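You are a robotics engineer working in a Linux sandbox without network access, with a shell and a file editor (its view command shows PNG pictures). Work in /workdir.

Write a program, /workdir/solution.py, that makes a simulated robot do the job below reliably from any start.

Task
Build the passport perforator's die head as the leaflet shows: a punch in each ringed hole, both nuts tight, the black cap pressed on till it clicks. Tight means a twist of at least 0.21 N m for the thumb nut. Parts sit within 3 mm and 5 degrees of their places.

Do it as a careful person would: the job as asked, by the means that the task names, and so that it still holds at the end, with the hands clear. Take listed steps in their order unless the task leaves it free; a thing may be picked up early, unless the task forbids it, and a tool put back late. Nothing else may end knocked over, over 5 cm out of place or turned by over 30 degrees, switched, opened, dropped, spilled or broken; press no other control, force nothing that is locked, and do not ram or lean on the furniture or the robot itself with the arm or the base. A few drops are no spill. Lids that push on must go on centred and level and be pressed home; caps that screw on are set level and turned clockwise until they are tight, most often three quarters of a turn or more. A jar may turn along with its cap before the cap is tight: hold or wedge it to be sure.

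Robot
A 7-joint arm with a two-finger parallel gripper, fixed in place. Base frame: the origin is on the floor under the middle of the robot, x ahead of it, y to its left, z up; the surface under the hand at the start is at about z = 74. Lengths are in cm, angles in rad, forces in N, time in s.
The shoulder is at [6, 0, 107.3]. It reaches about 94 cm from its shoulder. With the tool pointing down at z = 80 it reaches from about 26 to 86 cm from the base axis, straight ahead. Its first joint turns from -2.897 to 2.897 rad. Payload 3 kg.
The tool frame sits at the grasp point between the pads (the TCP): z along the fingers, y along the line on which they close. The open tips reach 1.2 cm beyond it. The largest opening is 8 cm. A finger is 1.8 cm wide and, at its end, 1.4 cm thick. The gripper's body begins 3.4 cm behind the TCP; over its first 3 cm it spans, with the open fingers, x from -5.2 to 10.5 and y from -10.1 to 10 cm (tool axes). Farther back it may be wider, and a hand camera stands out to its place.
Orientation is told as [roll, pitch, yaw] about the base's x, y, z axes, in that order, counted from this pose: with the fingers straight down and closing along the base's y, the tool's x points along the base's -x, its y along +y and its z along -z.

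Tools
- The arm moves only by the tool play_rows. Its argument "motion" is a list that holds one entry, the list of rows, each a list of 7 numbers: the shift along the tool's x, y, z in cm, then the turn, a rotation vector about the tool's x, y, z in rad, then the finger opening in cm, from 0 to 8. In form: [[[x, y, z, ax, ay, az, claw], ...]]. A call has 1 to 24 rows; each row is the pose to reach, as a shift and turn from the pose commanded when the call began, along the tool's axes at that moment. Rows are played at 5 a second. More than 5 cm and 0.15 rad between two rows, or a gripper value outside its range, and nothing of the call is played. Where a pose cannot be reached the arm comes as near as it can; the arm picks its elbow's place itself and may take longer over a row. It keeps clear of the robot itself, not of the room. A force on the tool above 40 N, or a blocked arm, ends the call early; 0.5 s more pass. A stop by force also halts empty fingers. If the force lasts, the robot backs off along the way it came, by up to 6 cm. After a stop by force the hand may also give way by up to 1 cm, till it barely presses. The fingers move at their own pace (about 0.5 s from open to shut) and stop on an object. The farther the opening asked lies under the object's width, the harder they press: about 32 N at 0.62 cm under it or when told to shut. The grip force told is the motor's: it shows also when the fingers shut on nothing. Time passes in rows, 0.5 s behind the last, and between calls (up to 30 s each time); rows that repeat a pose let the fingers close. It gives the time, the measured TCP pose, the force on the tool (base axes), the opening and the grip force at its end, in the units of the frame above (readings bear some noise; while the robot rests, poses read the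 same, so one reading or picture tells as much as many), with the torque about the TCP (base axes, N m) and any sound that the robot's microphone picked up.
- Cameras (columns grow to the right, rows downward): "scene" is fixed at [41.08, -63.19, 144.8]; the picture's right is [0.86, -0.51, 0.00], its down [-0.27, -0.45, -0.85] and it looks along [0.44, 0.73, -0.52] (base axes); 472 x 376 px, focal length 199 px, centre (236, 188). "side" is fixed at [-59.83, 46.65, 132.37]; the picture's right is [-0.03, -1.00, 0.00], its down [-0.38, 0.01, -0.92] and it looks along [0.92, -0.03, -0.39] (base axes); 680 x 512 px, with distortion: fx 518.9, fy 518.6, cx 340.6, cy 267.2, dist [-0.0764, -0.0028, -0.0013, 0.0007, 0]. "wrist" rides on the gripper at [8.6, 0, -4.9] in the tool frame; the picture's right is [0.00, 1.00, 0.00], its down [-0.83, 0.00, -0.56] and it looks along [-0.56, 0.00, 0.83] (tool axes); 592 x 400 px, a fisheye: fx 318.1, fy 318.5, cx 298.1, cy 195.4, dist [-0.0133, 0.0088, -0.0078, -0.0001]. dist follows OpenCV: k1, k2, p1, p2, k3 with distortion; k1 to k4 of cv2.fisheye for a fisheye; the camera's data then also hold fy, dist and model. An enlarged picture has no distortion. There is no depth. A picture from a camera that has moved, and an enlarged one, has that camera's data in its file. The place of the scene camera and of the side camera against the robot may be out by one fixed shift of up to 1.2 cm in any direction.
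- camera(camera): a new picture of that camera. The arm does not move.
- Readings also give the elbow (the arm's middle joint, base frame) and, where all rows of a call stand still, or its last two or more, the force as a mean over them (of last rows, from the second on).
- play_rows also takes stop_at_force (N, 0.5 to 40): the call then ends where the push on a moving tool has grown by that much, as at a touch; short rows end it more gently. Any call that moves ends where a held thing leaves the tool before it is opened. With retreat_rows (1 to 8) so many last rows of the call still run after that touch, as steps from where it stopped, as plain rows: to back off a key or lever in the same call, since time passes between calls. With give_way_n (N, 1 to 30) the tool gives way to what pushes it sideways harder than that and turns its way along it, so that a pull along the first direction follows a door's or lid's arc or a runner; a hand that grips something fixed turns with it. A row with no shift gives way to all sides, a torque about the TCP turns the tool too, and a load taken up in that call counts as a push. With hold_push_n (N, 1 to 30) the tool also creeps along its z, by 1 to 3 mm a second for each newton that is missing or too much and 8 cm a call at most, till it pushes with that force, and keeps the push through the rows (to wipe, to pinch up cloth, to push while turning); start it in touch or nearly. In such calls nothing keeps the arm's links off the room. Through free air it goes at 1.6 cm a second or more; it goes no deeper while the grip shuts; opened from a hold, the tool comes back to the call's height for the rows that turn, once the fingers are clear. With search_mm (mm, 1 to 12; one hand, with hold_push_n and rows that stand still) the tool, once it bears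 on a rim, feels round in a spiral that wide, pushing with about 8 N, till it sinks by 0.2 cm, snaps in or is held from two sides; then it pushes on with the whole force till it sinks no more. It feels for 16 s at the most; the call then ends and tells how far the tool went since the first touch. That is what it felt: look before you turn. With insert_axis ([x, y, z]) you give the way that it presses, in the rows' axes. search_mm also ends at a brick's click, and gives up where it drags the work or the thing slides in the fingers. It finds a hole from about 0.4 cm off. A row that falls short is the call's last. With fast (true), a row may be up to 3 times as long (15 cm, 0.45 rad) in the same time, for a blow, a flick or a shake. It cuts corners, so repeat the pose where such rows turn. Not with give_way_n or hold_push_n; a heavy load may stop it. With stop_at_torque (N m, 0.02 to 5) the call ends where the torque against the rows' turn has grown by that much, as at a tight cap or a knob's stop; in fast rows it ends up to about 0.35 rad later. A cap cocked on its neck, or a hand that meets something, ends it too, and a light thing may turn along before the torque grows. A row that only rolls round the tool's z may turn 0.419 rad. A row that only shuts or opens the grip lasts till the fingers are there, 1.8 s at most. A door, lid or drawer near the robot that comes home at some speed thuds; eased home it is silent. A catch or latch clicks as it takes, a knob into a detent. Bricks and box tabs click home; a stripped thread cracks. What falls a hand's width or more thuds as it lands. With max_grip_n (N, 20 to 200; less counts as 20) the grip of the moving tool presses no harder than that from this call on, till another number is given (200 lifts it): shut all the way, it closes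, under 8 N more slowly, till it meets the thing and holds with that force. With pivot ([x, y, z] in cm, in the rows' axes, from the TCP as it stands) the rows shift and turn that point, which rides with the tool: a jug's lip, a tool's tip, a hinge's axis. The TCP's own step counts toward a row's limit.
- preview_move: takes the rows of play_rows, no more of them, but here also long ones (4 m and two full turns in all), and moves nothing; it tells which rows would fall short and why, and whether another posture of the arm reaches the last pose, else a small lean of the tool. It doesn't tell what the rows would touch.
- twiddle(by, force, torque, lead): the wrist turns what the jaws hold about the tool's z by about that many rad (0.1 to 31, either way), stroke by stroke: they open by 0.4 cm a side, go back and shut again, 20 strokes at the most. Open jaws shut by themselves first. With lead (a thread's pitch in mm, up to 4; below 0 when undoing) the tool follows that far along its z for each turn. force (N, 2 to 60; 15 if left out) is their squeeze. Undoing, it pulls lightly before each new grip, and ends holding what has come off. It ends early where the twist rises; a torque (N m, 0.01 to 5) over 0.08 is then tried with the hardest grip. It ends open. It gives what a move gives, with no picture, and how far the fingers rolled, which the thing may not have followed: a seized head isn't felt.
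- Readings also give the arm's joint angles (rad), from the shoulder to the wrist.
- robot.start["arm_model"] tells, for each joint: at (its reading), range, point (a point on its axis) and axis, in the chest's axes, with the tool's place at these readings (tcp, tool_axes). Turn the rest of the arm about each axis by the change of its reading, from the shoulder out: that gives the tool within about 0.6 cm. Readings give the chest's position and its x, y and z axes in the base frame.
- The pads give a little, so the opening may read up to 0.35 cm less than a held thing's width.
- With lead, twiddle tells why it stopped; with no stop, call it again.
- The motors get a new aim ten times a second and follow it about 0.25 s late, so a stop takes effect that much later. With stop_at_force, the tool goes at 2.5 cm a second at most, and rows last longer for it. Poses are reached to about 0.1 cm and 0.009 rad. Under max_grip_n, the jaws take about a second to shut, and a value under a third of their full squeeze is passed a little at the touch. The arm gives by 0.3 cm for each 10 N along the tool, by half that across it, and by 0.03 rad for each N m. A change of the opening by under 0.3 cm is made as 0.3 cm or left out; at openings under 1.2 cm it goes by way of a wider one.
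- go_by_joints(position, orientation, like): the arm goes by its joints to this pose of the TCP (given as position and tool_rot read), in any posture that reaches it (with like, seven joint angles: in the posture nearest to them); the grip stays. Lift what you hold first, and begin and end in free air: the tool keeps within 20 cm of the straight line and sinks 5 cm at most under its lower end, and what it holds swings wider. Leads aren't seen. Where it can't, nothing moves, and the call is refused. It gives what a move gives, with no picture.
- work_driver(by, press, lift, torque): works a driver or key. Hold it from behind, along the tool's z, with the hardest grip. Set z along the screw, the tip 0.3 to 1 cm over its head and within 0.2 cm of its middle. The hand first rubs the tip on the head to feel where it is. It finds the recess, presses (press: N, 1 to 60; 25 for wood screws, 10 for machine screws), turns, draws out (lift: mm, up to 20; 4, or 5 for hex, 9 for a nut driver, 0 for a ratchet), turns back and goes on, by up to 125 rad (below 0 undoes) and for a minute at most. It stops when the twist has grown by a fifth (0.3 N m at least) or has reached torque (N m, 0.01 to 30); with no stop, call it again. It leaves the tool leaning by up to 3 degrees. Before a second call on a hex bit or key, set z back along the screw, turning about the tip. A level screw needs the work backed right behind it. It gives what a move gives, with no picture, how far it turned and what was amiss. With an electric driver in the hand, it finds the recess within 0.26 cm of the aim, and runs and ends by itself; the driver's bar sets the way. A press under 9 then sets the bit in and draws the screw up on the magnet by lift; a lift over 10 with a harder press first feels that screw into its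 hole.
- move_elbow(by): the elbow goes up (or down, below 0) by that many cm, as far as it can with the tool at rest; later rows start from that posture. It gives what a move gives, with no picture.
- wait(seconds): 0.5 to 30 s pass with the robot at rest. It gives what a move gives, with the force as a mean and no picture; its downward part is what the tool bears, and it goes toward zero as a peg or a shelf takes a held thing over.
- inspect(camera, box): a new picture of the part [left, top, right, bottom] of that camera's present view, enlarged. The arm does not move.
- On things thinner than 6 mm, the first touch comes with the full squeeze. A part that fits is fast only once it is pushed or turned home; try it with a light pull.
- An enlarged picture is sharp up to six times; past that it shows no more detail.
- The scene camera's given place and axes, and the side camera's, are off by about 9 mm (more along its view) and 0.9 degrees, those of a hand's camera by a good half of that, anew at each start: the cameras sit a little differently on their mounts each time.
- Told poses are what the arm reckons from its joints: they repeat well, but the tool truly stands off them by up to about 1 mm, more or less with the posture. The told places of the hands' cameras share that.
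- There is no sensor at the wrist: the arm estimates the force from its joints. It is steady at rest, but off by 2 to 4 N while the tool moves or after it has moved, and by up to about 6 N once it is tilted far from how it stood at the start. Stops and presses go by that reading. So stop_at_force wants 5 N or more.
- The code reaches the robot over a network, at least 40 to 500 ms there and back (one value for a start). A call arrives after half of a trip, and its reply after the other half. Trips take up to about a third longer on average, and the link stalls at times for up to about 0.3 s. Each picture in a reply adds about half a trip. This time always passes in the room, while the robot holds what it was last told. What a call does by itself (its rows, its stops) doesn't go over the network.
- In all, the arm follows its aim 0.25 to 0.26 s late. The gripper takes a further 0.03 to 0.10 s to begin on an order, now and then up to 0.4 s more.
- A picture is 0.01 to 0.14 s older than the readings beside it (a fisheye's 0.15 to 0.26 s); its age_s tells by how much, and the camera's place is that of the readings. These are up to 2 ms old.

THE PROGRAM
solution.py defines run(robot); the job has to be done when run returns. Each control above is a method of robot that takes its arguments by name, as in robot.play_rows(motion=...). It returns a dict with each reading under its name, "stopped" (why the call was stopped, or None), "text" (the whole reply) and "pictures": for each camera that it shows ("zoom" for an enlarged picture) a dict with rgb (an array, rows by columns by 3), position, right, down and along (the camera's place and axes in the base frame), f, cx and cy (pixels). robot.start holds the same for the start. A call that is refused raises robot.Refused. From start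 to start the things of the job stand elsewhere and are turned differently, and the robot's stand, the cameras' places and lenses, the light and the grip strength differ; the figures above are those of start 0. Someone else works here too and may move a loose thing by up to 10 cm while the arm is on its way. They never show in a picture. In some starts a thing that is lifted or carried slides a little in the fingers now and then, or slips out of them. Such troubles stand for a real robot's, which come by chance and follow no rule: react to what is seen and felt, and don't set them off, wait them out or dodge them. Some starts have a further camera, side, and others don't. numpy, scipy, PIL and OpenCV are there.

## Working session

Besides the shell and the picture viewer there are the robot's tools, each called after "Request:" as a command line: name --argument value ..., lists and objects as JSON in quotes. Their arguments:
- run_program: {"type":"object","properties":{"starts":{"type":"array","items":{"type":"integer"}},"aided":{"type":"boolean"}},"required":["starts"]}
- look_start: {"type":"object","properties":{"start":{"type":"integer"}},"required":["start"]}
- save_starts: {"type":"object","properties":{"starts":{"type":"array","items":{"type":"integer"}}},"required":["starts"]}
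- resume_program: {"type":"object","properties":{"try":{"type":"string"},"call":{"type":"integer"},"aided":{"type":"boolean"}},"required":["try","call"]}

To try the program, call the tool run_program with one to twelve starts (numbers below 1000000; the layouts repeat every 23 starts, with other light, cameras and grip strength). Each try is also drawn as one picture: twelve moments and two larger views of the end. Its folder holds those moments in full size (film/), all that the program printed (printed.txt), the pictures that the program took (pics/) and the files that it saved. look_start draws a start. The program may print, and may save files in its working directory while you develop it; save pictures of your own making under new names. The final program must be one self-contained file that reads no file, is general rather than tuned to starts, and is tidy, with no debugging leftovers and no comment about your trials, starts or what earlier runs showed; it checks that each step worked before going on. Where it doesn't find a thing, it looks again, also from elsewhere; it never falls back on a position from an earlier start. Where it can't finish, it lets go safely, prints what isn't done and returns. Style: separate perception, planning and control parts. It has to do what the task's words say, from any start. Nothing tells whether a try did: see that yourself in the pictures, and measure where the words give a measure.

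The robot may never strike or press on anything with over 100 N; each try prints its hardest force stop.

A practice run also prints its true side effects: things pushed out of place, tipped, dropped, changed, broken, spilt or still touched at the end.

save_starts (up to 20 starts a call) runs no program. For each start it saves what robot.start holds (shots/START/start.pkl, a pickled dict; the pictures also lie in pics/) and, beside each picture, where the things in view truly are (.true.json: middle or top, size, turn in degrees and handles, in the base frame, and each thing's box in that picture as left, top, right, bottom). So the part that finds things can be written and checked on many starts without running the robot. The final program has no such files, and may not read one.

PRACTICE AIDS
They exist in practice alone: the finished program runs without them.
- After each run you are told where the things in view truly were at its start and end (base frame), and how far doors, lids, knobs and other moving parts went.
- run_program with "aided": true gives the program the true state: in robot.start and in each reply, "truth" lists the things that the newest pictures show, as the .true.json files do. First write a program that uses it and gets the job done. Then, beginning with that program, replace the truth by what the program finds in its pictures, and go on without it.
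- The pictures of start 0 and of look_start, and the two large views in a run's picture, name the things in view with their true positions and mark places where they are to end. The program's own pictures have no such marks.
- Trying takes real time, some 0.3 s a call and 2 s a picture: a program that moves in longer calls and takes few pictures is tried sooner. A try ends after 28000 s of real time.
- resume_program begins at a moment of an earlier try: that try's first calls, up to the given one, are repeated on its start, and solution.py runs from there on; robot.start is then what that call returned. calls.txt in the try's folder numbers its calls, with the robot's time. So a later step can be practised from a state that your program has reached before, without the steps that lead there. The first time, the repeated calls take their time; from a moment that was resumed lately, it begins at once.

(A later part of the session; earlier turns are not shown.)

```bash
cd /workdir; cat src/40_detect.py src/45_scene.py
```

```text
class Overview:
    """The views laid over each other on level planes above a floor: edges at a plane's height coincide."""

    CELL = 0.2
    HEIGHTS = (0.7, 1.6, 2.45, 3.7)

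    def __init__(self, views, low, high, hiding=(), floor=TABLE):
        self.origin, self.floor = np.array(low, float), floor
        self.size = tuple(int(n) for n in (np.array(high) - low) / self.CELL)
        self.edges = np.zeros((len(self.HEIGHTS), *self.size[::-1], 3), np.float32)
        self.colour = np.zeros((*self.size[::-1], 4), np.float32)
        for view in views:
            self.add(view, hiding)
        self.coverage = self.colour[..., 3]
        self.colour = self.colour[..., :3] / (self.coverage[..., None] + 1e-3) * views[0].mount.balance
        self.edges = self.edges[..., :2] / (self.edges[..., 2:] + 0.6)

    def add(self, view, hiding):
        foot, above = view.camera.p[:2], view.camera.p[2] - self.floor
        half = 300
        cell = 1.15 * above / half
        offsets = np.stack(np.meshgrid(*[np.arange(-half, half + 1, 10) * cell] * 2), -1)
        coarse = view.pixels(np.dstack([foot + offsets, np.full(offsets.shape[:2], self.floor)]))
        grid = np.stack(np.meshgrid(*[np.arange(2 * half + 1, dtype=np.float32) / 10] * 2), -1)
        pixels = sample(coarse.astype(np.float32), grid)
        plan = sample(view.rgb, pixels, cv2.INTER_CUBIC)
        weight = cv2.erode(sample(view.uncovered(hiding), pixels, cv2.INTER_NEAREST), np.ones((9, 9), np.uint8))
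        weight = weight * ramp(np.hypot(*(grid * 10 - half).T), half, 0.6 * half).astype(np.float32)
        edges = cv2.GaussianBlur(np.dstack([edge_field(plan) * weight[..., None], weight]), (0, 0), 0.7)

        def laid(image, height):
            zoom = cell * (1 - height / above) / self.CELL
            shift = (foot - self.origin) / self.CELL - zoom * half
            return cv2.warpAffine(image, np.c_[zoom * np.eye(2), shift], self.size)

        for plane, height in zip(self.edges, self.HEIGHTS):
            plane += laid(edges, height)
        self.colour += laid(np.dstack([plan * weight[..., None], weight]), 1.2)

    def response(self, planes, curves, pose, coarseness):
        """At each cell, how well the curves' edges show, turned as in the pose and set there."""
        points, ways = joined(curves)
        points, ways = pose(points), unit((ways @ pose.R.T)[:, :2])
        levels = abs(points[:, 2:] - self.HEIGHTS).argmin(1)
        half = int(abs(points[:, :2]).max() / (self.CELL * coarseness)) + 2
        kernels = np.zeros((len(planes), 2, 2 * half + 1, 2 * half + 1), np.float32)
        cells = points[:, :2] / (self.CELL * coarseness) + half
        for corner in itertools.product((0, 1), repeat=2):
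            near = np.floor(cells).astype(int) + corner
            share = (1 - abs(cells - near)).prod(1) / len(points)
            np.add.at(kernels, (levels, 0, *near.T[::-1]), share * (ways[:, 1] ** 2 - ways[:, 0] ** 2))
            np.add.at(kernels, (levels, 1, *near.T[::-1]), share * -2 * ways[:, 0] * ways[:, 1])
        return coarseness * sum(cv2.filter2D(planes[level][k], -1, kernels[level, k]) for level in set(levels) for k in (0, 1))

    def spread(self, plane, shape, pose, coarseness):
        """At each cell, a plane's mean under the shape, turned as in the pose and set there."""
        outline = pose(shape.cloud)[:, :2] * 0.85 / (self.CELL * coarseness)
        half = int(abs(outline).max()) + 1
        kernel = np.zeros((2 * half + 1,) * 2, np.float32)
        cv2.fillConvexPoly(kernel, cv2.convexHull(np.rint(outline + half).astype(np.int32)), 1)
        return cv2.filter2D(plane, -1, kernel / kernel.sum())

    def candidates(self, shape, postures, count, taken, table):
        """The likeliest poses of a shape in any of the postures, over the table and away from things already found."""
        coarseness = 1 if shape.radius < 3 else 2
        unexplained = 1 - self.footprints(taken)
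        planes = [[shrunk(plane[..., k] * unexplained, coarseness) for k in (0, 1)] for plane in self.edges]
        paint = shape.paint and shape.paint(shrunk(self.colour, coarseness)).astype(np.float32)
        best, choice = -1, 0
        for k, (pose, curves) in enumerate(postures):
            score = self.response(planes, curves, pose, coarseness)
            too_thin = shape is PUNCH and pose.tilt < 0.5 and pose.p[2] > -1
            if shape.paint and not too_thin:
                score *= 0.15 + 0.85 * self.spread(paint, shape, pose, coarseness)
            choice, best = np.where(score > best, k, choice), np.maximum(score, best)
        rows, columns = np.nonzero((best == maximum_filter(best, 7)) & (best > 0.02))
        places = self.origin + (np.c_[columns, rows] * coarseness + (coarseness - 1) / 2) * self.CELL
        order = [k for k in np.argsort(-best[rows, columns]) if table.inset(places[k]) > -1.5][:count]
        return [postures[choice[rows[k], columns[k]]][0].shifted((*places[k], self.floor)) for k in order]

    def table_colour(self):
        """The colour of the table top, which is the large bright area."""
        colours = self.colour[self.coverage > 0.5]
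        brightness = colours.sum(1)
        return np.median(colours[brightness > np.percentile(brightness, 70)], axis=0)

    def footprints(self, things):
        """A mask of the cells where the things rise over the floor."""
        mask = np.zeros(self.size[::-1], np.float32)
        for points in (thing.pose(solid.surface(0.6)) for thing in things for solid in thing.shape.solids):
            if points[:, 2].max() > self.floor + 0.3:
                cv2.fillConvexPoly(mask, cv2.convexHull(np.rint((points[:, :2] - self.origin) / self.CELL).astype(np.int32)), 1)
        return cv2.dilate(mask, np.ones((3, 3), np.uint8))


def shrunk(image, factor):
    return image if factor == 1 else cv2.resize(image, None, fx=1 / factor, fy=1 / factor, interpolation=cv2.INTER_AREA)


def find_leaflet(spots, views):
    """The leaflet, from the spots of its print, which lie in one leaning plane; or None."""
    spots = spots[(spots[:, 2] > TABLE + 2) & (spots[:, 2] < TABLE + 27) & (np.hypot(*spots[:, :2].T) < 135)]
    setback = (spots[:, 2] - TABLE) * np.tan(LEAFLET_LEAN)
    on_face, facing = np.zeros(len(spots), bool), 0.0
    for yaw in np.arange(0, 2 * np.pi, 0.01):
        depths = spots @ turn(yaw * UP)[:, 1] - setback
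        close = abs(depths[:, None] - depths[::3]) < 0.5
        if close.size and close.sum(0).max() > on_face.sum():
            on_face, facing = close[:, close.sum(0).argmax()], yaw
    if on_face.sum() < 15:
        return None
    axes = turn(facing * UP)
    along, depths, _ = (spots[on_face] @ axes).T
    origin = axes @ (np.mean(np.percentile(along, (2, 98))), np.median(depths - setback[on_face]), TABLE)
    rough = Pose(origin, axes @ turn((-LEAFLET_LEAN, 0, 0)))
    return Thing(LEAFLET, Matcher(LEAFLET, views, axes=axes).fit(rough, (2.0, 0.3, 0, 0, 0, 0.015))[0])


RESTING_TILTS = {SPRING: [np.pi / 2], PUNCH: [np.pi / 2 - 0.12, np.pi], NUT: [np.pi / 2, np.pi], CAP: [np.pi / 2, np.pi]}
PROPPED = np.array([0.25, 0.25, 0.25, 0.16, 0.16, 0.1])
TUMBLED = np.array([0.9, 0.9, 0.9, 0.1, 0.1, 0.1])
LEAST_RATING = 0.27


def resting(shape, tilt, yaw):
    """The pose of a shape tipped over by the tilt, with its middle over the origin and its lowest point level with it."""
    axes = turn(yaw * UP) @ turn((tilt, 0, 0))
    x, y, _ = axes[:, 2] * shape.height / 2
    return Pose((-x, -y, -(shape.cloud @ axes[2]).min()), axes)


def upright_postures(shape):
    """The ways a shape may stand about, each with the edges that then show from above."""
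    heights = (0, 0.8, 1.4) if shape in PLATES else (0,)
    yaws = [0] if shape.round else np.arange(0, np.pi, np.pi / 45)
    return [(Pose.level(0, 0, z, yaw), shape.top) for yaw in yaws for z in heights]


def fallen_postures(shape):
    """The ways a shape may lie or stick in its floor, in groups of like ones, each with the edges that then show from above."""
    groups = [[resting(shape, tilt, yaw) for yaw in yaws] for tilt in RESTING_TILTS.get(shape, [])
              for yaws in (np.arange(24).reshape(8, 3) * np.pi / 12 if tilt < 2 else [[0]])]
    groups += [[Pose(-SHANK * UP)]] * (shape is PUNCH)
    return [[(pose, [shape.outline(pose.inverse()(100 * UP))]) for pose in group] for group in groups]


def tumbled(shape, views, low, high):
    """Rough poses of a plate that may lie anyhow: rolled round the line along which its colour shows from all sides."""
    spots = np.random.default_rng(0).uniform((*low, TABLE), (*high, TABLE + POST_TOP + 1), (1000, 500, 3))
    maps = [np.dstack([shape.paint(view.rgb * view.mount.balance), np.ones(view.rgb.shape[:2])]).astype(np.float32)
            * view.uncovered()[..., None] for view in views]
    found, seen = sum(sample(image, view.pixels(spots)) for image, view in zip(maps, views)).transpose(2, 0, 1)
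    suit = found / (seen + 1)
    body = spots[suit > max(0.3, 0.7 * suit.max())]
    if len(body) < 10:
        return []
    body = body[np.linalg.norm(body - np.median(body, axis=0), axis=1) < 12]
    along = np.linalg.eigh(np.cov(body.T))[1][:, -1]
    middle = body.mean(0) + along * np.percentile((body - body.mean(0)) @ along, (3, 97)).mean()
    across = unit(np.cross(UP, along))
    frame = Pose(middle, np.c_[along, across, np.cross(along, across)])
    return [frame @ Pose(R=turn((roll, 0, 0))) @ Pose((0, -np.sign(roll) * aside, -0.3))
            for roll in np.linspace(-1.65, 1.65, 12) for aside in (0, 2.5)]


def usual_doubt(shape, pose):
    """How a thing of this shape may be off a rough pose in which it rests."""
    if shape in PLATES:
        return np.array([0.4, 0.4, 0.5, 0.12, 0.12, 0.05])
    if not shape.round:
        return np.array([0.3, 0.3, 0, 0, 0, 0.03])
    flat = min(abs(pose.tilt - tilt) for tilt in [0, *RESTING_TILTS[shape]]) < 1e-3
    return np.array([0.15, 0.15, 0, 0, 0, 0.1 * (abs(pose.R[2, 2]) < 0.98)]) if flat else PROPPED / 2


def fallen_fit(matcher, rough):
    """The pose near a rough one that the views bear out best, and its support; the part may lie propped up."""
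    pose, support = matcher.fit(rough, usual_doubt(matcher.shape, rough))
    if support > 0.12:
        propped, gain = matcher.fit(pose, PROPPED if matcher.shape.round else 1.8 * usual_doubt(matcher.shape, rough))
        pose, support = (propped, gain - 0.06) if gain > support + 0.06 else (pose, support)
    return pose, support


def sunk(thing):
    """Whether a thing would have to reach into the table, with more than the shank of an upright punch."""
    allowed = SHANK + 0.3 if thing.shape is PUNCH and thing.pose.tilt < 0.05 else 0.3 if thing.shape.round else 0.6
    return thing.cloud()[:, 2].min() < TABLE - allowed


def overlap(thing, other):
    """Whether two things would have to share their space."""
    points = other.pose.inverse()(thing.pose(thing.shape.core))
    inside = np.any([solid.distance(points) == 0 for solid in other.shape.solids], axis=0)
    return inside.mean() > 0.25 or np.linalg.norm(thing.middle - other.middle) < 0.9


class TableTop:
    """Where the table top is: what has its colour, and what that encloses."""

    def __init__(self, overview):
        like = (np.ptp(np.log((overview.colour + 8) / np.add(TABLE_COLOUR, 8)), axis=-1) < 0.16) & (overview.colour[..., 0] > 150)
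        like = cv2.morphologyEx(like.astype(np.uint8), cv2.MORPH_OPEN, np.ones((21, 21), np.uint8))
        _, areas, sizes, _ = cv2.connectedComponentsWithStats(like)
        sizes = sizes[1:, cv2.CC_STAT_AREA]
        rows, columns = np.nonzero(np.isin(areas, 1 + np.flatnonzero(sizes > 0.08 * sizes.max())))
        hull = ConvexHull(overview.origin + np.c_[columns, rows] * overview.CELL)
        spread = np.vstack([hull.points[hull.vertices], hull.points[::47]])
        self.cloud = np.c_[spread, np.full(len(spread), TABLE)]
        self.outline, self.low, self.high = hull.equations, hull.min_bound - 4, hull.max_bound + 4

    def inset(self, points):
        """How far the outermost of the points is inside the table's edge."""
        return -(points[..., :2] @ self.outline[:, :2].T + self.outline[:, 2]).max()


class Scene:
    """The things on the table as last seen; the stack is the shoe and the parts seated on it."""

    SEARCH_ORDER = (SHOE, BLOCK, HOLDER, BACKING_PLATE, DIE_PLATE, SPRING, CAP, REST, NUT, PUNCH)

    def __init__(self):
        self.things, self.seated, self.held, self.table = [], [], [], None

    def all(self, shape):
        return [thing for thing in self.things if thing.shape is shape]

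    def loose(self, shape):
        return [thing for thing in self.all(shape) if thing not in self.seated]

    def others(self, *things):
        return [thing for thing in self.things if thing not in things]

    def lacking(self, shape):
        return shape.count - sum(thing.shape is shape for thing in self.things + self.held)

    def missing(self):
        return [shape for shape in self.SEARCH_ORDER if self.lacking(shape)]

    def parts_missing(self):
        return [shape for shape in self.missing() if shape not in (BLOCK, REST)]

    def forget(self, thing):
        self.things, self.seated = self.others(thing), [part for part in self.seated if part is not thing]

    def take(self, thing):
        self.forget(thing)
        self.held = [thing]

    def put(self, thing):
        self.things, self.held = self.things + [thing], []

    def survey(self, views, low, high):
        """Calibrates the camera on views of the whole table and finds the things in them."""
        mount, self.things = views[0].mount, []
        spots = calibrate(mount, views)
        mount.balance = mount.balance * TABLE_COLOUR / Overview(views[::3], low, high).table_colour()
        self.table = TableTop(Overview(views, low, high))
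        low, high = self.table.low, self.table.high
        self.find(views, Overview(views, low, high), (SHOE, BLOCK, SPRING, CAP))
        if self.things:
            adjust(mount, views, self.things, np.array([0.3, 0.3, 0.3, 0.005, 0.005, 0.005]))
        self.things += filter(None, [find_leaflet(spots, views)])
        self.find(views, Overview(views, low, high, self.all(LEAFLET)), self.missing())
        self.find_anyhow(views, low, high)

    def accept(self, shape, rated):
        """Adds things of a shape that is missing, in the best of the rated poses that are possible."""
        for pose, rating in sorted(rated, key=lambda pair: -pair[1]):
            thing = Thing(shape, pose)
            if rating > LEAST_RATING and self.lacking(shape) and not sunk(thing) and not any(overlap(thing, t) for t in self.things):
                self.things = self.things + [thing]

    def find(self, views, overview, shapes):
        """Adds the missing things of these shapes that stand upright on the table."""
        for shape in shapes:
            self.accept(shape, self.standing(shape, views, overview))

    def find_anyhow(self, views, low, high):
        """Adds the missing things, however they stand or lie."""
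        overview = self.missing() and Overview(views, low, high, self.all(LEAFLET))
        for shape in self.missing() if self.all(SHOE) else ():
            fallen = self.fallen(shape, views, low, high) if shape in self.parts_missing() else []
            self.accept(shape, self.standing(shape, views, overview) + fallen)

    def standing(self, shape, views, overview):
        """Rated poses of a shape upright on the table."""
        matcher = Matcher(shape, views, self.things)
        roughs = overview.candidates(shape, upright_postures(shape), self.lacking(shape) + 4, self.things, self.table)
        fits = [matcher.fit(rough, usual_doubt(shape, rough)) for rough in roughs]
        return [(pose, support * ramp(matcher.paint(pose), -0.25, 0.6)) for pose, support in fits]

    def fallen(self, shape, views, low, high):
        """Rated poses of a part however it lies, from what the known things leave unaccounted for."""
        rests = [view.without(self.things, self.table) for view in views]
        matcher, novel = Matcher(shape, views, self.things), Matcher(shape, rests, self.things)
        roughs = [pose for overview in [Overview(rests, low, high), *(self.perches(rests) if shape.round else ())]
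                  for postures in [upright_postures(shape), *fallen_postures(shape)]
                  for pose in overview.candidates(shape, postures, self.lacking(shape) + 2, self.things, self.table)]
        roughs = sorted(((novel.paint(pose), pose) for pose in roughs + self.niches(shape)), key=lambda pair: -pair[0])
        fits = [fallen_fit(matcher, pose) for paint, pose in roughs[:6 + 6 * self.lacking(shape)] if paint > 0.1]
        if shape in PLATES and all(support < 0.55 for _, support in fits):
            fits += [matcher.fit(rough, TUMBLED) for rough in tumbled(shape, rests, low, high)]
        return [(pose, support * 1.5 * ramp(novel.paint(pose), 0.15, 0.6)) for pose, support in fits]

    def perches(self, views):
        """Overviews of the faces in sight on which a part may have landed."""
        tops = [thing for thing in self.things if not thing.shape.round and thing.shape is not LEAFLET and self.in_sight(thing, views, 0.2)]
        floors = [(thing, thing.pose(UP * thing.shape.solids[0].high[2])[2]) for thing in tops]
        floors += [(thing, floor + 1.0) for thing, floor in floors if thing.shape is HOLDER and thing in self.seated]
        return [Overview(views, thing.cloud().min(0)[:2] - 4, thing.cloud().max(0)[:2] + 4, floor=floor) for thing, floor in floors]

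    def niches(self, shape):
        """The poses of a part that has fallen onto a post or into a hole of the stack."""
        return [seat.pose(base) for seat in NICHES for base in self.stack() if seat.shape is shape and base.shape is seat.base]

    def revise(self, views, centre, radius):
        """Checks the things round a place against new views, and looks there for those that are missing."""
        middle = np.clip(centre[:2], self.table.low, self.table.high)
        low, high = np.maximum(middle - radius - 14, self.table.low), np.minimum(middle + radius + 14, self.table.high)
        if np.linalg.norm((self.stack()[0].pose.p - centre)[:2]) < radius + 5 and not self.track_stack(views):
            self.find_stack(views, low, high)
        self.check_top(views)
        for thing in self.near(centre, radius):
            if self.in_sight(thing, views) and not self.track(thing, views, usual_doubt(thing.shape, thing.pose) / 2):
                self.forget(thing)
        self.find_anyhow(views, low, high)

    def find_stack(self, views, low, high):
        """Looks for a stack that was moved, by its uppermost plate."""
        top = [thing for thing in self.stack() if not thing.shape.round][-1]
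        others = self.others(*self.stack())
        overview = Overview(views, low, high, self.all(LEAFLET), top.pose.p[2])
        below = top.pose.inverse() @ self.stack()[0].pose
        roughs = [Pose((*pose.p[:2], top.pose.p[2]), pose.R) @ Pose.level(0, 0, 0, yaw) @ below for yaw in (0, np.pi)
                  for pose in overview.candidates(top.shape, upright_postures(top.shape), 4, others, self.table)]
        matcher = Matcher(Group(self.stack()), views, others)
        for pose, rating in sorted((matcher.fit(rough, usual_doubt(SHOE, rough)) for rough in roughs), key=lambda fit: fit[1]):
            if rating > LEAST_RATING:
                self.move_stack(self.stack()[0], pose)

    def near(self, centre, radius):
        """The things round a place that stand by themselves."""
        return [thing for thing in self.others(*self.stack()) if thing.shape is not LEAFLET
                and np.linalg.norm((thing.middle - centre)[:2]) < radius + thing.shape.radius / 2]

    def in_sight(self, thing, views, share=0.55):
        return any(s.share > share for s in Matcher(thing.shape, views, self.others(thing)).sightings(thing.pose))

    def still_there(self, thing, views):
        """Whether the views show a thing near its place, which is left as it is."""
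        return Matcher(thing.shape, views, self.others(thing)).fit(thing.pose, usual_doubt(thing.shape, thing.pose) / 2)[1] > 0.15

    def locate(self, thing, views, doubt):
        """Where the views show a thing; None if they don't show it near its place."""
        pose, rating = Matcher(thing.shape, views, self.others(thing)).fit(thing.pose, doubt)
        return pose if rating > LEAST_RATING else None

    def track(self, thing, views, doubt):
        """Sets a thing to where the views show it; False if they don't."""
        pose = self.locate(thing, views, doubt)
        thing.pose = pose or thing.pose
        return pose is not None

    def stack(self):
        return self.all(SHOE) + self.seated

    def top(self):
        """The uppermost parts of the stack."""
        return [part for part in self.seated if part.shape is self.seated[-1].shape]

    def occupant(self, seat):
        """The part in a seat, or None; one that has fallen into it counts as seated from now on."""
        part = next((thing for thing in self.things if any(seat.holds(thing, base) for base in self.stack())), None)
        if part and part not in self.seated:
            self.seated.append(part)
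        return part

    def check_top(self, views):
        """Forgets those of the stack's uppermost parts that the views show to be gone; False if there are any."""
        def gone(part):
            if part.shape is not PUNCH:
                return self.in_sight(part, views, 0.25) and not self.still_there(part, views)
            hole = Matcher(EMPTY_HOLE, views, self.others(part))
            return hole.fit(part.pose.raised(SHANK), (0.04, 0.04, 0, 0, 0, 0))[1] > 0.33

        lost = list(filter(gone, self.top()))
        for part in lost:
            self.forget(part)
        return not lost

    def move_stack(self, base, pose):
        """Sets one part of the stack to a pose and takes the rest along."""
        shift = pose @ base.pose.inverse()
        for thing in self.stack():
            thing.pose = (shift @ thing.pose).squared()

    def track_stack(self, views, base=None):
        """Sets the stack to where the views show it, and then more closely by one of its parts."""
        shoe = self.stack()[0]
        level = Pose.level(*shoe.pose.p[:2], TABLE, shoe.pose.yaw)
        matcher = Matcher(Group(self.stack()), views, self.others(*self.stack()))
        pose, rating = matcher.fit(level, (0.2, 0.2, 0.07, 0.002, 0.002, 0.015))
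        if rating < LEAST_RATING:
            return False
        self.move_stack(shoe, pose)
        if base:
            matcher = Matcher(base.shape, views, self.others(base))
            self.move_stack(base, matcher.refine(base.pose, (0.04, 0.04, 0.03, 0.001, 0.001, 0.003), (0.08, 0.04)))
        return True
```

```bash
cd /workdir; cat src/50_kinematics.py src/55_plan.py
```

```text
# =====================================================================================
# Planning
# =====================================================================================


class Kinematics:
    """What the arm can reach, and paths that keep its last joint in range."""

    ELBOW_BEND = 0.62
    JOINT_MARGIN = 0.12

    def __init__(self, start):
        model = start["arm_model"]
        chest = Pose(start["chest position"], np.array(start["chest axes"]).T)
        self.zero = np.array(model["at"])
        self.points = chest(model["point"])
        self.axes = unit(np.array(model["axis"]) @ chest.R.T)
        tool_axes = Rotation.from_matrix(np.array(model["tool_axes"]).T).as_matrix()
        self.tool = chest @ Pose(model["tcp"], tool_axes)
        self.low, self.high = np.array(model["range"]).T + [[self.JOINT_MARGIN], [-self.JOINT_MARGIN]]
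        self.low[3] = self.ELBOW_BEND
        self.mid_spin = (self.low[6] + self.high[6]) / 2

    def forward(self, joints):
        """The tool's pose, and each joint's place and axis."""
        R, shift = np.eye(3), np.zeros(3)
        points, axes = [], []
        for point, axis, angle in zip(self.points, self.axes, joints - self.zero):
            points.append(R @ point + shift)
            axes.append(R @ axis)
            R = R @ turn(axis * angle)
            shift = points[-1] - R @ point
        return Pose(shift, R) @ self.tool, np.array(points), np.array(axes)

    def solve(self, pose):
        """Joint angles that reach the pose with the elbow up, or None."""
        radius, bearing, _, spin = self.polar(pose)[:4]
        joints = np.clip([bearing, radius / 50 - 0.8, 0, 3.6 - radius / 32, 0, 1.1, spin], self.low, self.high)
        ease = np.array([1, 1, 0.1, 1, 1, 1, 1])
        for _ in range(40):
            tool, points, axes = self.forward(joints)
            error = np.r_[(pose.p - tool.p) / 30, cv2.Rodrigues(pose.R @ tool.R.T)[0].ravel()]
            if np.linalg.norm(error) < 1e-3:
                return joints if abs(joints[2]) < 0.9 else None
            jacobian = np.vstack([np.cross(axes, tool.p - points).T / 30, axes.T])
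            free = ease.copy()
            for _ in range(2):
                weighted = jacobian * free
                step = weighted.T @ np.linalg.solve(weighted @ jacobian.T + 1e-3 * np.eye(6), error)
                free[((joints <= self.low) & (step < 0)) | ((joints >= self.high) & (step > 0))] = 0
            if np.abs(step).max() < 2e-4:
                break
            joints = np.clip(joints + step * min(1, 0.4 / np.abs(step).max()), self.low, self.high)
        return None

    def bearing(self, point):
        return np.arctan2(point[1] - self.points[0, 1], point[0] - self.points[0, 0])

    def spin(self, pose):
        """About the last joint's angle."""
        return wrap(self.bearing(pose.p) - hand_yaw(pose.R), self.mid_spin)

    def polar(self, pose):
        """Radius, bearing, height, spin, pitch and roll."""
        radius = np.linalg.norm(pose.p[:2] - self.points[0, :2])
        return np.array([radius, self.bearing(pose.p), pose.p[2], self.spin(pose), *hand_angles(pose.R)[1:]])

    def from_polar(self, radius, bearing, height, spin, pitch=0.0, roll=0.0):
        x, y = self.points[0, :2] + radius * np.array([np.cos(bearing), np.sin(bearing)])
        return Pose((x, y, height), hand_axes(bearing - spin, pitch, roll))

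    def sweep(self, start, end):
        """Poses from start (left out) to end, swinging round the shoulder."""
        a, b = self.polar(start), self.polar(end)
        length = np.linalg.norm((b - a)[:3] * [1, max(a[0], b[0]), 1])
        angle = abs((b - a)[1] - (b - a)[3]) + np.linalg.norm((b - a)[4:])
        count = int(max(length / 4.0, angle / 0.135)) + 1
        return [self.from_polar(*(a + (b - a) * k / count)) for k in range(1, count + 1)]


def straight(start, end, step=2.5):
    """Poses from start (left out) to end on a line, at most a step apart."""
    count = int(max(start.distance(end) / step, start.angle(end) / 0.135)) + 1
    return [start.toward(end, k / count) for k in range(1, count + 1)]


ROUND_GRIPS = {SPRING: [(1.9, 2.0), (0.6, 2.0)], PUNCH: [(3.3, 1.3)], NUT: [(1.05, 2.8)], CAP: [(1.05, 2.8)],
               BACKING_PLATE: [(1.15, 1.6)]}
FINGER_ROOM = 1.0
LEAST_DOWN = 0.3


@dataclass
class Grasp:
    """A hand pose at a part, and the part's width there; in a rough grasp the part may turn between the pads."""
    tool: Pose
    width: float
    rough: bool = False

    def fits(self, gap):
        """Whether fingers that have shut to this gap hold the part."""
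        return (0.25 if self.rough else self.width - 0.4) < gap < self.width + 0.3


@dataclass
class Load:
    """A part in the hand; the grip is its pose in the tool's frame, and misses count how often it didn't go home."""
    thing: Thing
    grip: Pose
    width: float
    misses: int = 0


@dataclass
class Placing:
    """A pose for the load, and how far over it the fingers have to let go."""
    goal: Pose
    drop: float


def cheapest(options, further_cost):
    """Of (cost, option) pairs, the best with the further cost added, and its whole cost."""
    best, least = None, np.inf
    for cost, option in sorted(options, key=lambda pair: pair[0]):
        if cost >= least - 0.15:
            break
        cost += further_cost(option)
        if cost < least:
            best, least = option, cost
    return best, least


def slant_cost(axes):
    """A cost for a hand that doesn't point down, the more so with the camera low."""
    if axes[2, 2] > -LEAST_DOWN or axes[2, 0] < -0.65:
        return np.inf
    return np.arccos(min(1, -axes[2, 2])) * 2.2 + 1.2 * max(0, -axes[2, 0]) + 2 * abs(axes[2, 1])


def round_grasps(thing):
    """Grasps across a round part or shank, with their costs."""
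    first = np.arctan2(thing.pose.R[2, 1], thing.pose.R[2, 0])
    standing = abs(thing.pose.R[2, 2]) > 0.9
    rolls = (0, -0.15, 0.15) if standing and thing.shape in (SPRING, NUT, CAP) else (0,)
    for yaw, pitch, roll in itertools.product(first + np.arange(24) * np.pi / 12, np.arange(48) * np.pi / 24, rolls):
        axes = hand_axes(yaw, pitch, roll)
        world = thing.pose.R @ axes
        if slant_cost(world) == np.inf or abs(world[2, 1]) > 0.45:
            continue
        asides = (0, 0.45 * np.sign(world[2, 0])) if abs(world[2, 0]) > 0.2 else (0,)
        for (height, width), depth, aside in itertools.product(ROUND_GRIPS[thing.shape], (0.4, 0.6, 0.8, 1.05), asides):
            cost = slant_cost(world) + 8 * abs(roll) + depth + 2 * abs(aside)
            yield cost, Grasp(thing.pose @ Pose(height * UP - axes @ (-aside, 0, depth), axes), width)


def rough_grasps(thing):
    """Grasps from any side, to take a small part out from between others, with their costs."""
    cloud, axis = thing.cloud(), thing.pose.R[:, 2]
    first = np.arctan2(axis[1], axis[0])
    for skew, pitch in itertools.product(np.arange(24) * np.pi / 12, np.arange(-0.6, 0.61, 0.2)):
        axes, ahead = hand_axes(first + skew, pitch), hand_axes(first + skew)[:, 0]
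        lowest = cloud[:, 2].min() + 1.2 * np.cos(pitch) + 0.9 * abs(np.sin(pitch))
        for aside, lift in itertools.product(np.arange(-1.6, 1.61, 0.4), (0.08, 0.3, 0.6)):
            tool = Pose((*(thing.middle + aside * ahead - 0.7 * axes[:, 2])[:2], lowest + lift), axes)
            x, y, z = tool.inverse()(cloud).T
            between, pinched = y[abs(x) < 1.0], y[(abs(x) < 0.75) & (z < 1.0)]
            if len(pinched) > 0.08 * len(y) and np.ptp(pinched) > 0.8 * np.ptp(between):
                cost = 9 + slant_cost(axes) - 3 * len(pinched) / len(y) + 1.5 * abs(np.sin(2 * skew)) * np.hypot(*axis[:2])
                yield cost, Grasp(tool.shifted(axes[:, 1] * (between.min() + between.max()) / 2), np.ptp(between), rough=True)


def flat_grasps(thing):
    """Grasps across a plate's width, with their costs; the hand may be more upright than the plate."""
    thickness = thing.shape.solids[0].high[2]
    slant = np.arcsin(thing.pose.R[2, 1])
    rolls = np.linspace(0, -slant, int(abs(slant) / 0.045) + 1)
    for end, pitch, roll in itertools.product((0, np.pi), np.arange(-0.75, 0.76, 0.15), rolls):
        axes = turn((roll, 0, 0)) @ hand_axes(end, pitch)
        tips = 1.2 * np.cos(pitch) + 0.9 * abs(np.sin(pitch)) - PLATE_WIDTH / 2 * abs(np.sin(roll))
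        for along, bite in itertools.product(np.arange(-6.5, 6.6, 0.5), {thickness - 0.13, 0.47, 0.36, 0.27}):
            cost = 1.5 * abs(pitch) + 4 * abs(roll) + 0.12 * along ** 2 + 0.6 / bite
            yield cost, Grasp(thing.pose @ Pose((along, 0, thickness - bite + tips), axes), PLATE_WIDTH)


def face_grasps(thing):
    """Grasps by the faces of a plate that stands on a long edge, with their costs."""
    thickness, upper = thing.shape.solids[0].high[2], np.sign(thing.pose.R[2, 1])
    for end, pitch, roll in itertools.product((0, np.pi), (-0.3, 0, 0.3), np.arange(-0.45, 0.46, 0.15)):
        axes = turn((roll - upper * np.pi / 2, 0, 0)) @ hand_axes(end, pitch)
        for along, depth in itertools.product(range(-6, 7), (-0.3, 0.2, 0.7)):
            cost = slant_cost(thing.pose.R @ axes) + 4 * abs(roll) + 0.12 * along ** 2 + 3 - depth
            yield cost, Grasp(thing.pose @ Pose((along, upper * (PLATE_WIDTH / 2 - depth), thickness / 2), axes), thickness)


def grasps(thing, rough=False):
    """All grasps of a part, with their costs; the rough ones only if asked for."""
    families = [round_grasps] * (thing.shape in ROUND_GRIPS) + ([rough_grasps] * rough if thing.shape.round else [flat_grasps, face_grasps])
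    return [(cost, grasp) for family in families for cost, grasp in family(thing) if grasp.tool.R[2, 2] < -LEAST_DOWN]


def squeezed(grip, shape):
    """The grip once the pads have squared and centred the part."""
    axis = grip.R[:, 2]
    squared = unit(axis * ([0, 1, 0] if abs(axis[1]) > 0.7 else [1, 0, 1]))
    grip = Pose(R=turn(np.cross(axis, squared))) @ grip
    return grip.shifted([0, -grip(UP * shape.height / 2)[1], 0])


def box_gaps(boxes, points):
    """The distance of each point (a column) from the nearest box."""
    squares = [(np.maximum(np.maximum(box.low[:, None] - points, points - box.high[:, None]), 0) ** 2).sum(0) for box in boxes]
    return np.sqrt(np.min(squares, axis=0))


class Planner:
    """Finds hand poses and paths that the arm reaches and that keep clear of the given things."""

    HOVER = 6.0
    BODY = [box.grown(0.25) for box in HAND_BOXES]
    SHUT_FINGER = finger_boxes(0)[1::2]
    CORNERS = np.vstack([box.corners() for box in BODY])

    def __init__(self, kinematics, things, start):
        self.kinematics, self.things, self.start = kinematics, things, start
        clouds = [thing.pose(LEAFLET.solids[0].grown(0.4).surface(1.2)) if thing.shape is LEAFLET else thing.cloud() for thing in things]
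        self.points = np.ascontiguousarray(np.vstack(clouds).T)
        self.tree = cKDTree(self.points.T)

    def clearance(self, tool, gap, enough):
        """The least room between the hand and any thing, as far as it is less than enough."""
        x, y, z = local = tool.R.T @ (self.points - tool.p[:, None])
        np.abs(y, out=y)
        by_body = (z < enough - 3.1) & (y < enough + 10.7) & (x > -5.8 - enough) & (x < enough + 11.7)
        by_fingers = (z < enough + 1.2) & (y < enough + gap / 2 + 2.8) & (abs(x) < enough + 1.1)
        return min(box_gaps(self.BODY, local[:, by_body]).min(initial=enough),
                   box_gaps(self.SHUT_FINGER, local[:, by_fingers] - [[0], [gap / 2], [0]]).min(initial=enough))

    def load_clearance(self, tool, load, enough):
        local = (tool @ load.grip).inverse()(self.points.T)
        near = local[abs(local).max(1) < load.thing.shape.radius + load.thing.shape.height + enough]
        return min(solid.distance(near).min(initial=enough) for solid in load.thing.shape.solids)

    def room(self, tool, gap, load, enough=2.2):
        """The least room round the hand and its load, if it has one."""
        return min(self.clearance(tool, gap, enough), self.load_clearance(tool, load, enough) if load else enough)

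    def height(self, tool, gap, load=None):
        """How far the hand, with its load if given, is over the table."""
        x, y, z = abs(tool.R[2])
        lowest = min((self.CORNERS @ tool.R[2]).min(), -0.9 * x - (gap / 2 + 1.45) * y - 1.2 * z)
        if load:
            lowest = min(lowest, (load.grip(load.thing.shape.cloud) @ tool.R[2]).min())
        return tool.p[2] + lowest - TABLE

    def strain(self, tool):
        """A cost for the arm's posture; infinite where it doesn't reach or the forearm comes near anything."""
        joints = self.kinematics.solve(tool)
        if joints is None:
            return np.inf
        forearm = np.linspace(*self.kinematics.forward(joints)[1][[3, 5]], 6)
        if forearm[:, 2].min() < TABLE + 9 or self.tree.query(forearm, distance_upper_bound=7.8)[0].min() < np.inf:
            return np.inf
        stretch = ramp(joints[3], 0.95, self.kinematics.ELBOW_BEND)
        return 0.8 * stretch + 0.5 * ramp(abs(joints[2]), 0.2, 0.9) + 0.5 * ramp(abs(joints[4]), 0.5, 2.0)

    def travel(self, tool):
        return 0.06 * abs(self.kinematics.spin(tool) - self.kinematics.spin(self.start))

    def descent_cost(self, tool, gap, rise):
        """A cost for coming straight down to a pose; infinite where that can't be done."""
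        height = self.height(tool, gap)
        if height < 0.04 or (room := self.clearance(tool, gap, 0.8)) < 0.06:
            return np.inf
        room = min(room, *(self.clearance(tool.raised(lift), gap, 0.8) for lift in (1.2, rise / 2, rise)))
        if room < 0.06 or (strain := self.strain(tool)) == np.inf:
            return np.inf
        return 0.25 / room - 0.25 / 0.8 + 2 * ramp(height, 0.11, 0.04) + strain + self.strain(tool.raised(rise)) / 2

    def grasp(self, thing, use_cost, failed=(), rough=False):
        """The best grasp, or None, and its cost; use_cost rates a load for what follows, and failed hand poses count against it."""
        options = [(cost + self.travel(grasp.tool) + sum(grasp.tool.distance(pose) + 3 * grasp.tool.angle(pose) < 1.5 for pose in failed), grasp)
                   for cost, grasp in grasps(thing, rough)]
        uses = {}

        def further_cost(grasp):
            grip = grasp.tool.inverse() @ thing.pose
            gap = grasp.width + FINGER_ROOM
            kind = tuple(np.round([*grip.p, *grip.R[:, 2], 0 if thing.shape.round else grip.R[0, 0]], 2))
            if uses.get(kind) == np.inf or (cost := self.descent_cost(grasp.tool, gap, self.HOVER)) == np.inf:
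                return np.inf
            if kind not in uses:
                passed = np.vstack([grip(thing.shape.cloud) - lift * grasp.tool.R[2] for lift in (0, 0.7, 1.4)])
                fits = box_gaps(finger_boxes(gap)[:2] + self.BODY[:4], passed.T).min() > 0.12
                uses[kind] = use_cost(Load(thing, grip, grasp.width)) if fits else np.inf
            return cost + uses[kind]

        return cheapest(options, further_cost)

    def placing(self, load, goals, entry, most_drop):
        """The best way to bring the load straight down to one of the goals, or None, and its cost."""
        back = load.grip.inverse()
        costs = [(slant_cost(goal.R @ back.R) + self.travel(goal @ back), goal) for goal in goals]
        options = [(cost + 0.5 * drop, Placing(goal, drop)) for cost, goal in costs for drop in np.arange(0, most_drop + 0.01, 0.15)]
        return cheapest(options, lambda placing: self.descent_cost((placing.goal @ back).raised(placing.drop),
                                                                   load.width + FINGER_ROOM, entry - placing.drop + 2.5))

    def stowings(self, load, spots):
        """Ways to set the load down on the spots, the most upright first: each with its tilt and the pose in which it then rests."""
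        shape = load.thing.shape
        extras = (0,) if shape is PUNCH else (0, 0.22) if shape.round else (0, 0.25, 1.15)
        for rest, extra in itertools.product([0, *RESTING_TILTS.get(shape, [])], extras):
            yaws = np.arange(0, 2 * np.pi, np.pi / 4 if shape.round else np.pi) if rest + extra else [0]
            for spot, yaw in itertools.product(spots, yaws):
                placing, _ = self.placing(load, alike(spot @ resting(shape, rest + extra, yaw), shape, 24), 3.5, 0.6)
                if placing:
                    yield rest + extra, placing, spot @ resting(shape, rest, yaw)

    def slides(self, plate, table):
        """Shifts that bring a plate to where it lies flat and can be grasped, with their costs; small things may be pushed aside."""
        flat = Thing(plate.shape, Pose.level(*plate.middle[:2], TABLE, plate.pose.yaw))
        handiest = [grasp.tool for _, grasp in sorted(flat_grasps(flat), key=lambda option: option[0])[:80:2]]
        for heading in flat.pose.yaw + np.arange(16) * np.pi / 8:
            met = set()
            for length in np.arange(1.0, 14.1):
                shift = length * turn(heading * UP)[:, 0]
                met |= {thing for thing in self.things if thing.reached(plate.pose(plate.shape.core) + shift, 0.15)}
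                if not all(thing.shape.round for thing in met) or table.inset(flat.cloud() + shift) < 0:
                    break
                if not any(thing.reached(flat.cloud() + shift, -0.2) for thing in self.things if thing not in met) and any(
                        self.descent_cost(tool.shifted(shift), PLATE_WIDTH + 2 * FINGER_ROOM, self.HOVER) < np.inf for tool in handiest):
                    yield 0.2 * length + 2 * len(met), shift
                    break

    def dragging(self, plate, table):
        """The best way to drag a plate free with the shut fingers on it, or None: their pose and the shift."""
        cloud = plate.cloud()
        top = cloud[np.linalg.norm((cloud - plate.middle)[:, :2], axis=1) < 1.3][:, 2].max()
        touches = [Pose((*plate.middle[:2], top), hand_axes(plate.pose.yaw + yaw, pitch)) @ Pose(-1.3 * UP)
                   for yaw in np.arange(8) * np.pi / 4 for pitch in (0, -0.25, 0.25, -0.5, 0.5)]
        options = [(cost + slant_cost(tool.R), (tool, shift)) for cost, shift in self.slides(plate, table) for tool in touches]

        def further_cost(option):
            tool, shift = option
            sunken = shift + (TABLE + plate.shape.height - top) * UP
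            return sum(self.descent_cost(tool.shifted(way), 0, self.HOVER) for way in (0, shift / 2, sunken)) / 3

        return cheapest(options, further_cost)[0]

    def route(self, end, gap, load=None):
        """Poses from the start to the end, clear of everything; or None."""
        direct = self.arch(self.start, end, gap, load)
        if direct:
            return direct
        first, last = (self.sidestep(pose, gap, load) for pose in (self.start, end))
        middle = self.arch(first, last, gap, load)
        return middle and straight(self.start, first) + middle + straight(last, end)

    def sidestep(self, pose, gap, load):
        """A pose to which the hand can go straight from this one, and that has the most room over it."""
        needed = min(self.room(pose, gap, load), 1.0) - 0.1

        def cost(near):
            if self.strain(near) == np.inf or any(self.room(step, gap, load) < needed for step in straight(pose, near, 1.0)):
                return np.inf
            return 0.05 * pose.distance(near) - min(self.room(near.raised(lift), gap, load) for lift in range(0, 19, 3))

        return min([pose, *(pose.shifted(shift) for reach in (3, 6, 10) for shift in circle(reach, 0, count=10)[0])], key=cost)

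    def arch(self, start, end, gap, load):
        """Poses from one to another that go up, over or round everything, and down; or None."""
        kinematics = self.kinematics
        first, last = kinematics.polar(start), kinematics.polar(end)
        lowest = max(pose.p[2] + 5.0 - self.height(pose, gap, load) for pose in (start, end))
        level, widest = max(first[2], last[2], lowest), max(first[0], last[0])
        ends = [(pose, min(self.room(pose, gap, load), 1.0) - 0.1) for pose in (start, end)]

        def passable(pose):
            needed = min(2.2, *(0.8 * end_room + 0.25 * pose.distance(near) for near, end_room in ends))
            return self.room(pose, gap, load) >= needed and self.height(pose, gap, load) > 0.5

        def via(polar, rise, pull, righted):
            radius, bearing, _, spin, *slant = polar
            turned = [np.clip(spin, kinematics.low[6], kinematics.high[6])] if righted else [spin, *slant]
            return kinematics.from_polar(max(min(radius, widest - pull), 38 + righted), bearing, level + rise, *turned)

        for detour in sorted(itertools.product((0, 2, 5, 9, 15, 24), (0, 6, 13, 21, 30), (0, 7)), key=sum):
            vias = [via(first, *detour), via(last, *detour)]
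            legs = [(a, b) for a, b in zip([start, *vias], [*vias, end]) if a.distance(b) + a.angle(b) > 0.01]
            path = [pose for a, b in legs for pose in kinematics.sweep(a, b) + [b]] or [end]
            if all(map(passable, path)) and all(self.strain(pose) < np.inf for pose in vias + path[1::3]):
                return path
        return None

    def headroom(self, joints, goal, gap, load):
        """How far the hand has to go up before the arm may change from one posture to another; None if that doesn't help."""
        path = [self.kinematics.forward(between)[0] for between in np.linspace(joints, goal, 8)]
        for lift in (0, 3, 6, 10, 15):
            if all(self.room(pose.raised(lift), gap, load) > 1.8 and self.height(pose.raised(lift), gap, load) > 1.8 for pose in path):
                return lift
        return None

    def viewpoints(self, centre, distance, gap):
        """Hand poses from which the camera sees a place from several sides."""
        poses = []
        for spin, lean in ((-3.0, 0.15), (-1.5, 0.4), (0.0, 0.45), (1.4, 0.35)):
            axes = hand_axes(self.kinematics.bearing(centre) - spin, CAMERA_SLANT - lean)
            pose = Pose(centre - axes @ (CAMERA_PLACE + distance * CAMERA_AHEAD), axes)
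            inward = unit((self.kinematics.points[0] - centre) * [1, 1, 0])
            nearby = (pose.shifted(inward * pull + UP * rise) for pull, rise in ((0, 0), (-8, 0), (7, 3), (14, 6), (21, 9)))
            poses += itertools.islice((p for p in nearby if self.strain(p) < 0.8 and self.clearance(p, gap, 2.0) > 1.9), 1)
        return poses if self.kinematics.spin(self.start) < -0.8 else poses[::-1]

    def free_spots(self, shape, table, near):
        """Level poses on the table with room round them for a part and the fingers, the handiest first."""
        outline = shape.bounds.grown(2.5).surface(1.5)
        outline = outline[outline[:, 2] == outline[:, 2].min()]
        taken = cKDTree(self.points[:2].T)
        bearings = self.kinematics.bearing(near) + np.arange(-1.2, 1.21, 0.06)
        yaws = (0,) if shape.round else np.arange(4) * np.pi / 4
        spots = [Pose.level(*self.kinematics.from_polar(radius, bearing, 0, 0).p[:2], TABLE, bearing + yaw)
                 for radius in range(42, 75, 4) for bearing in bearings for yaw in yaws]
        spots.sort(key=lambda spot: np.linalg.norm(spot.p - near))
        return (spot for spot in spots if table.inset(spot(outline)) > 0 and taken.query(spot(outline)[:, :2])[0].min() > 1.2)
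```

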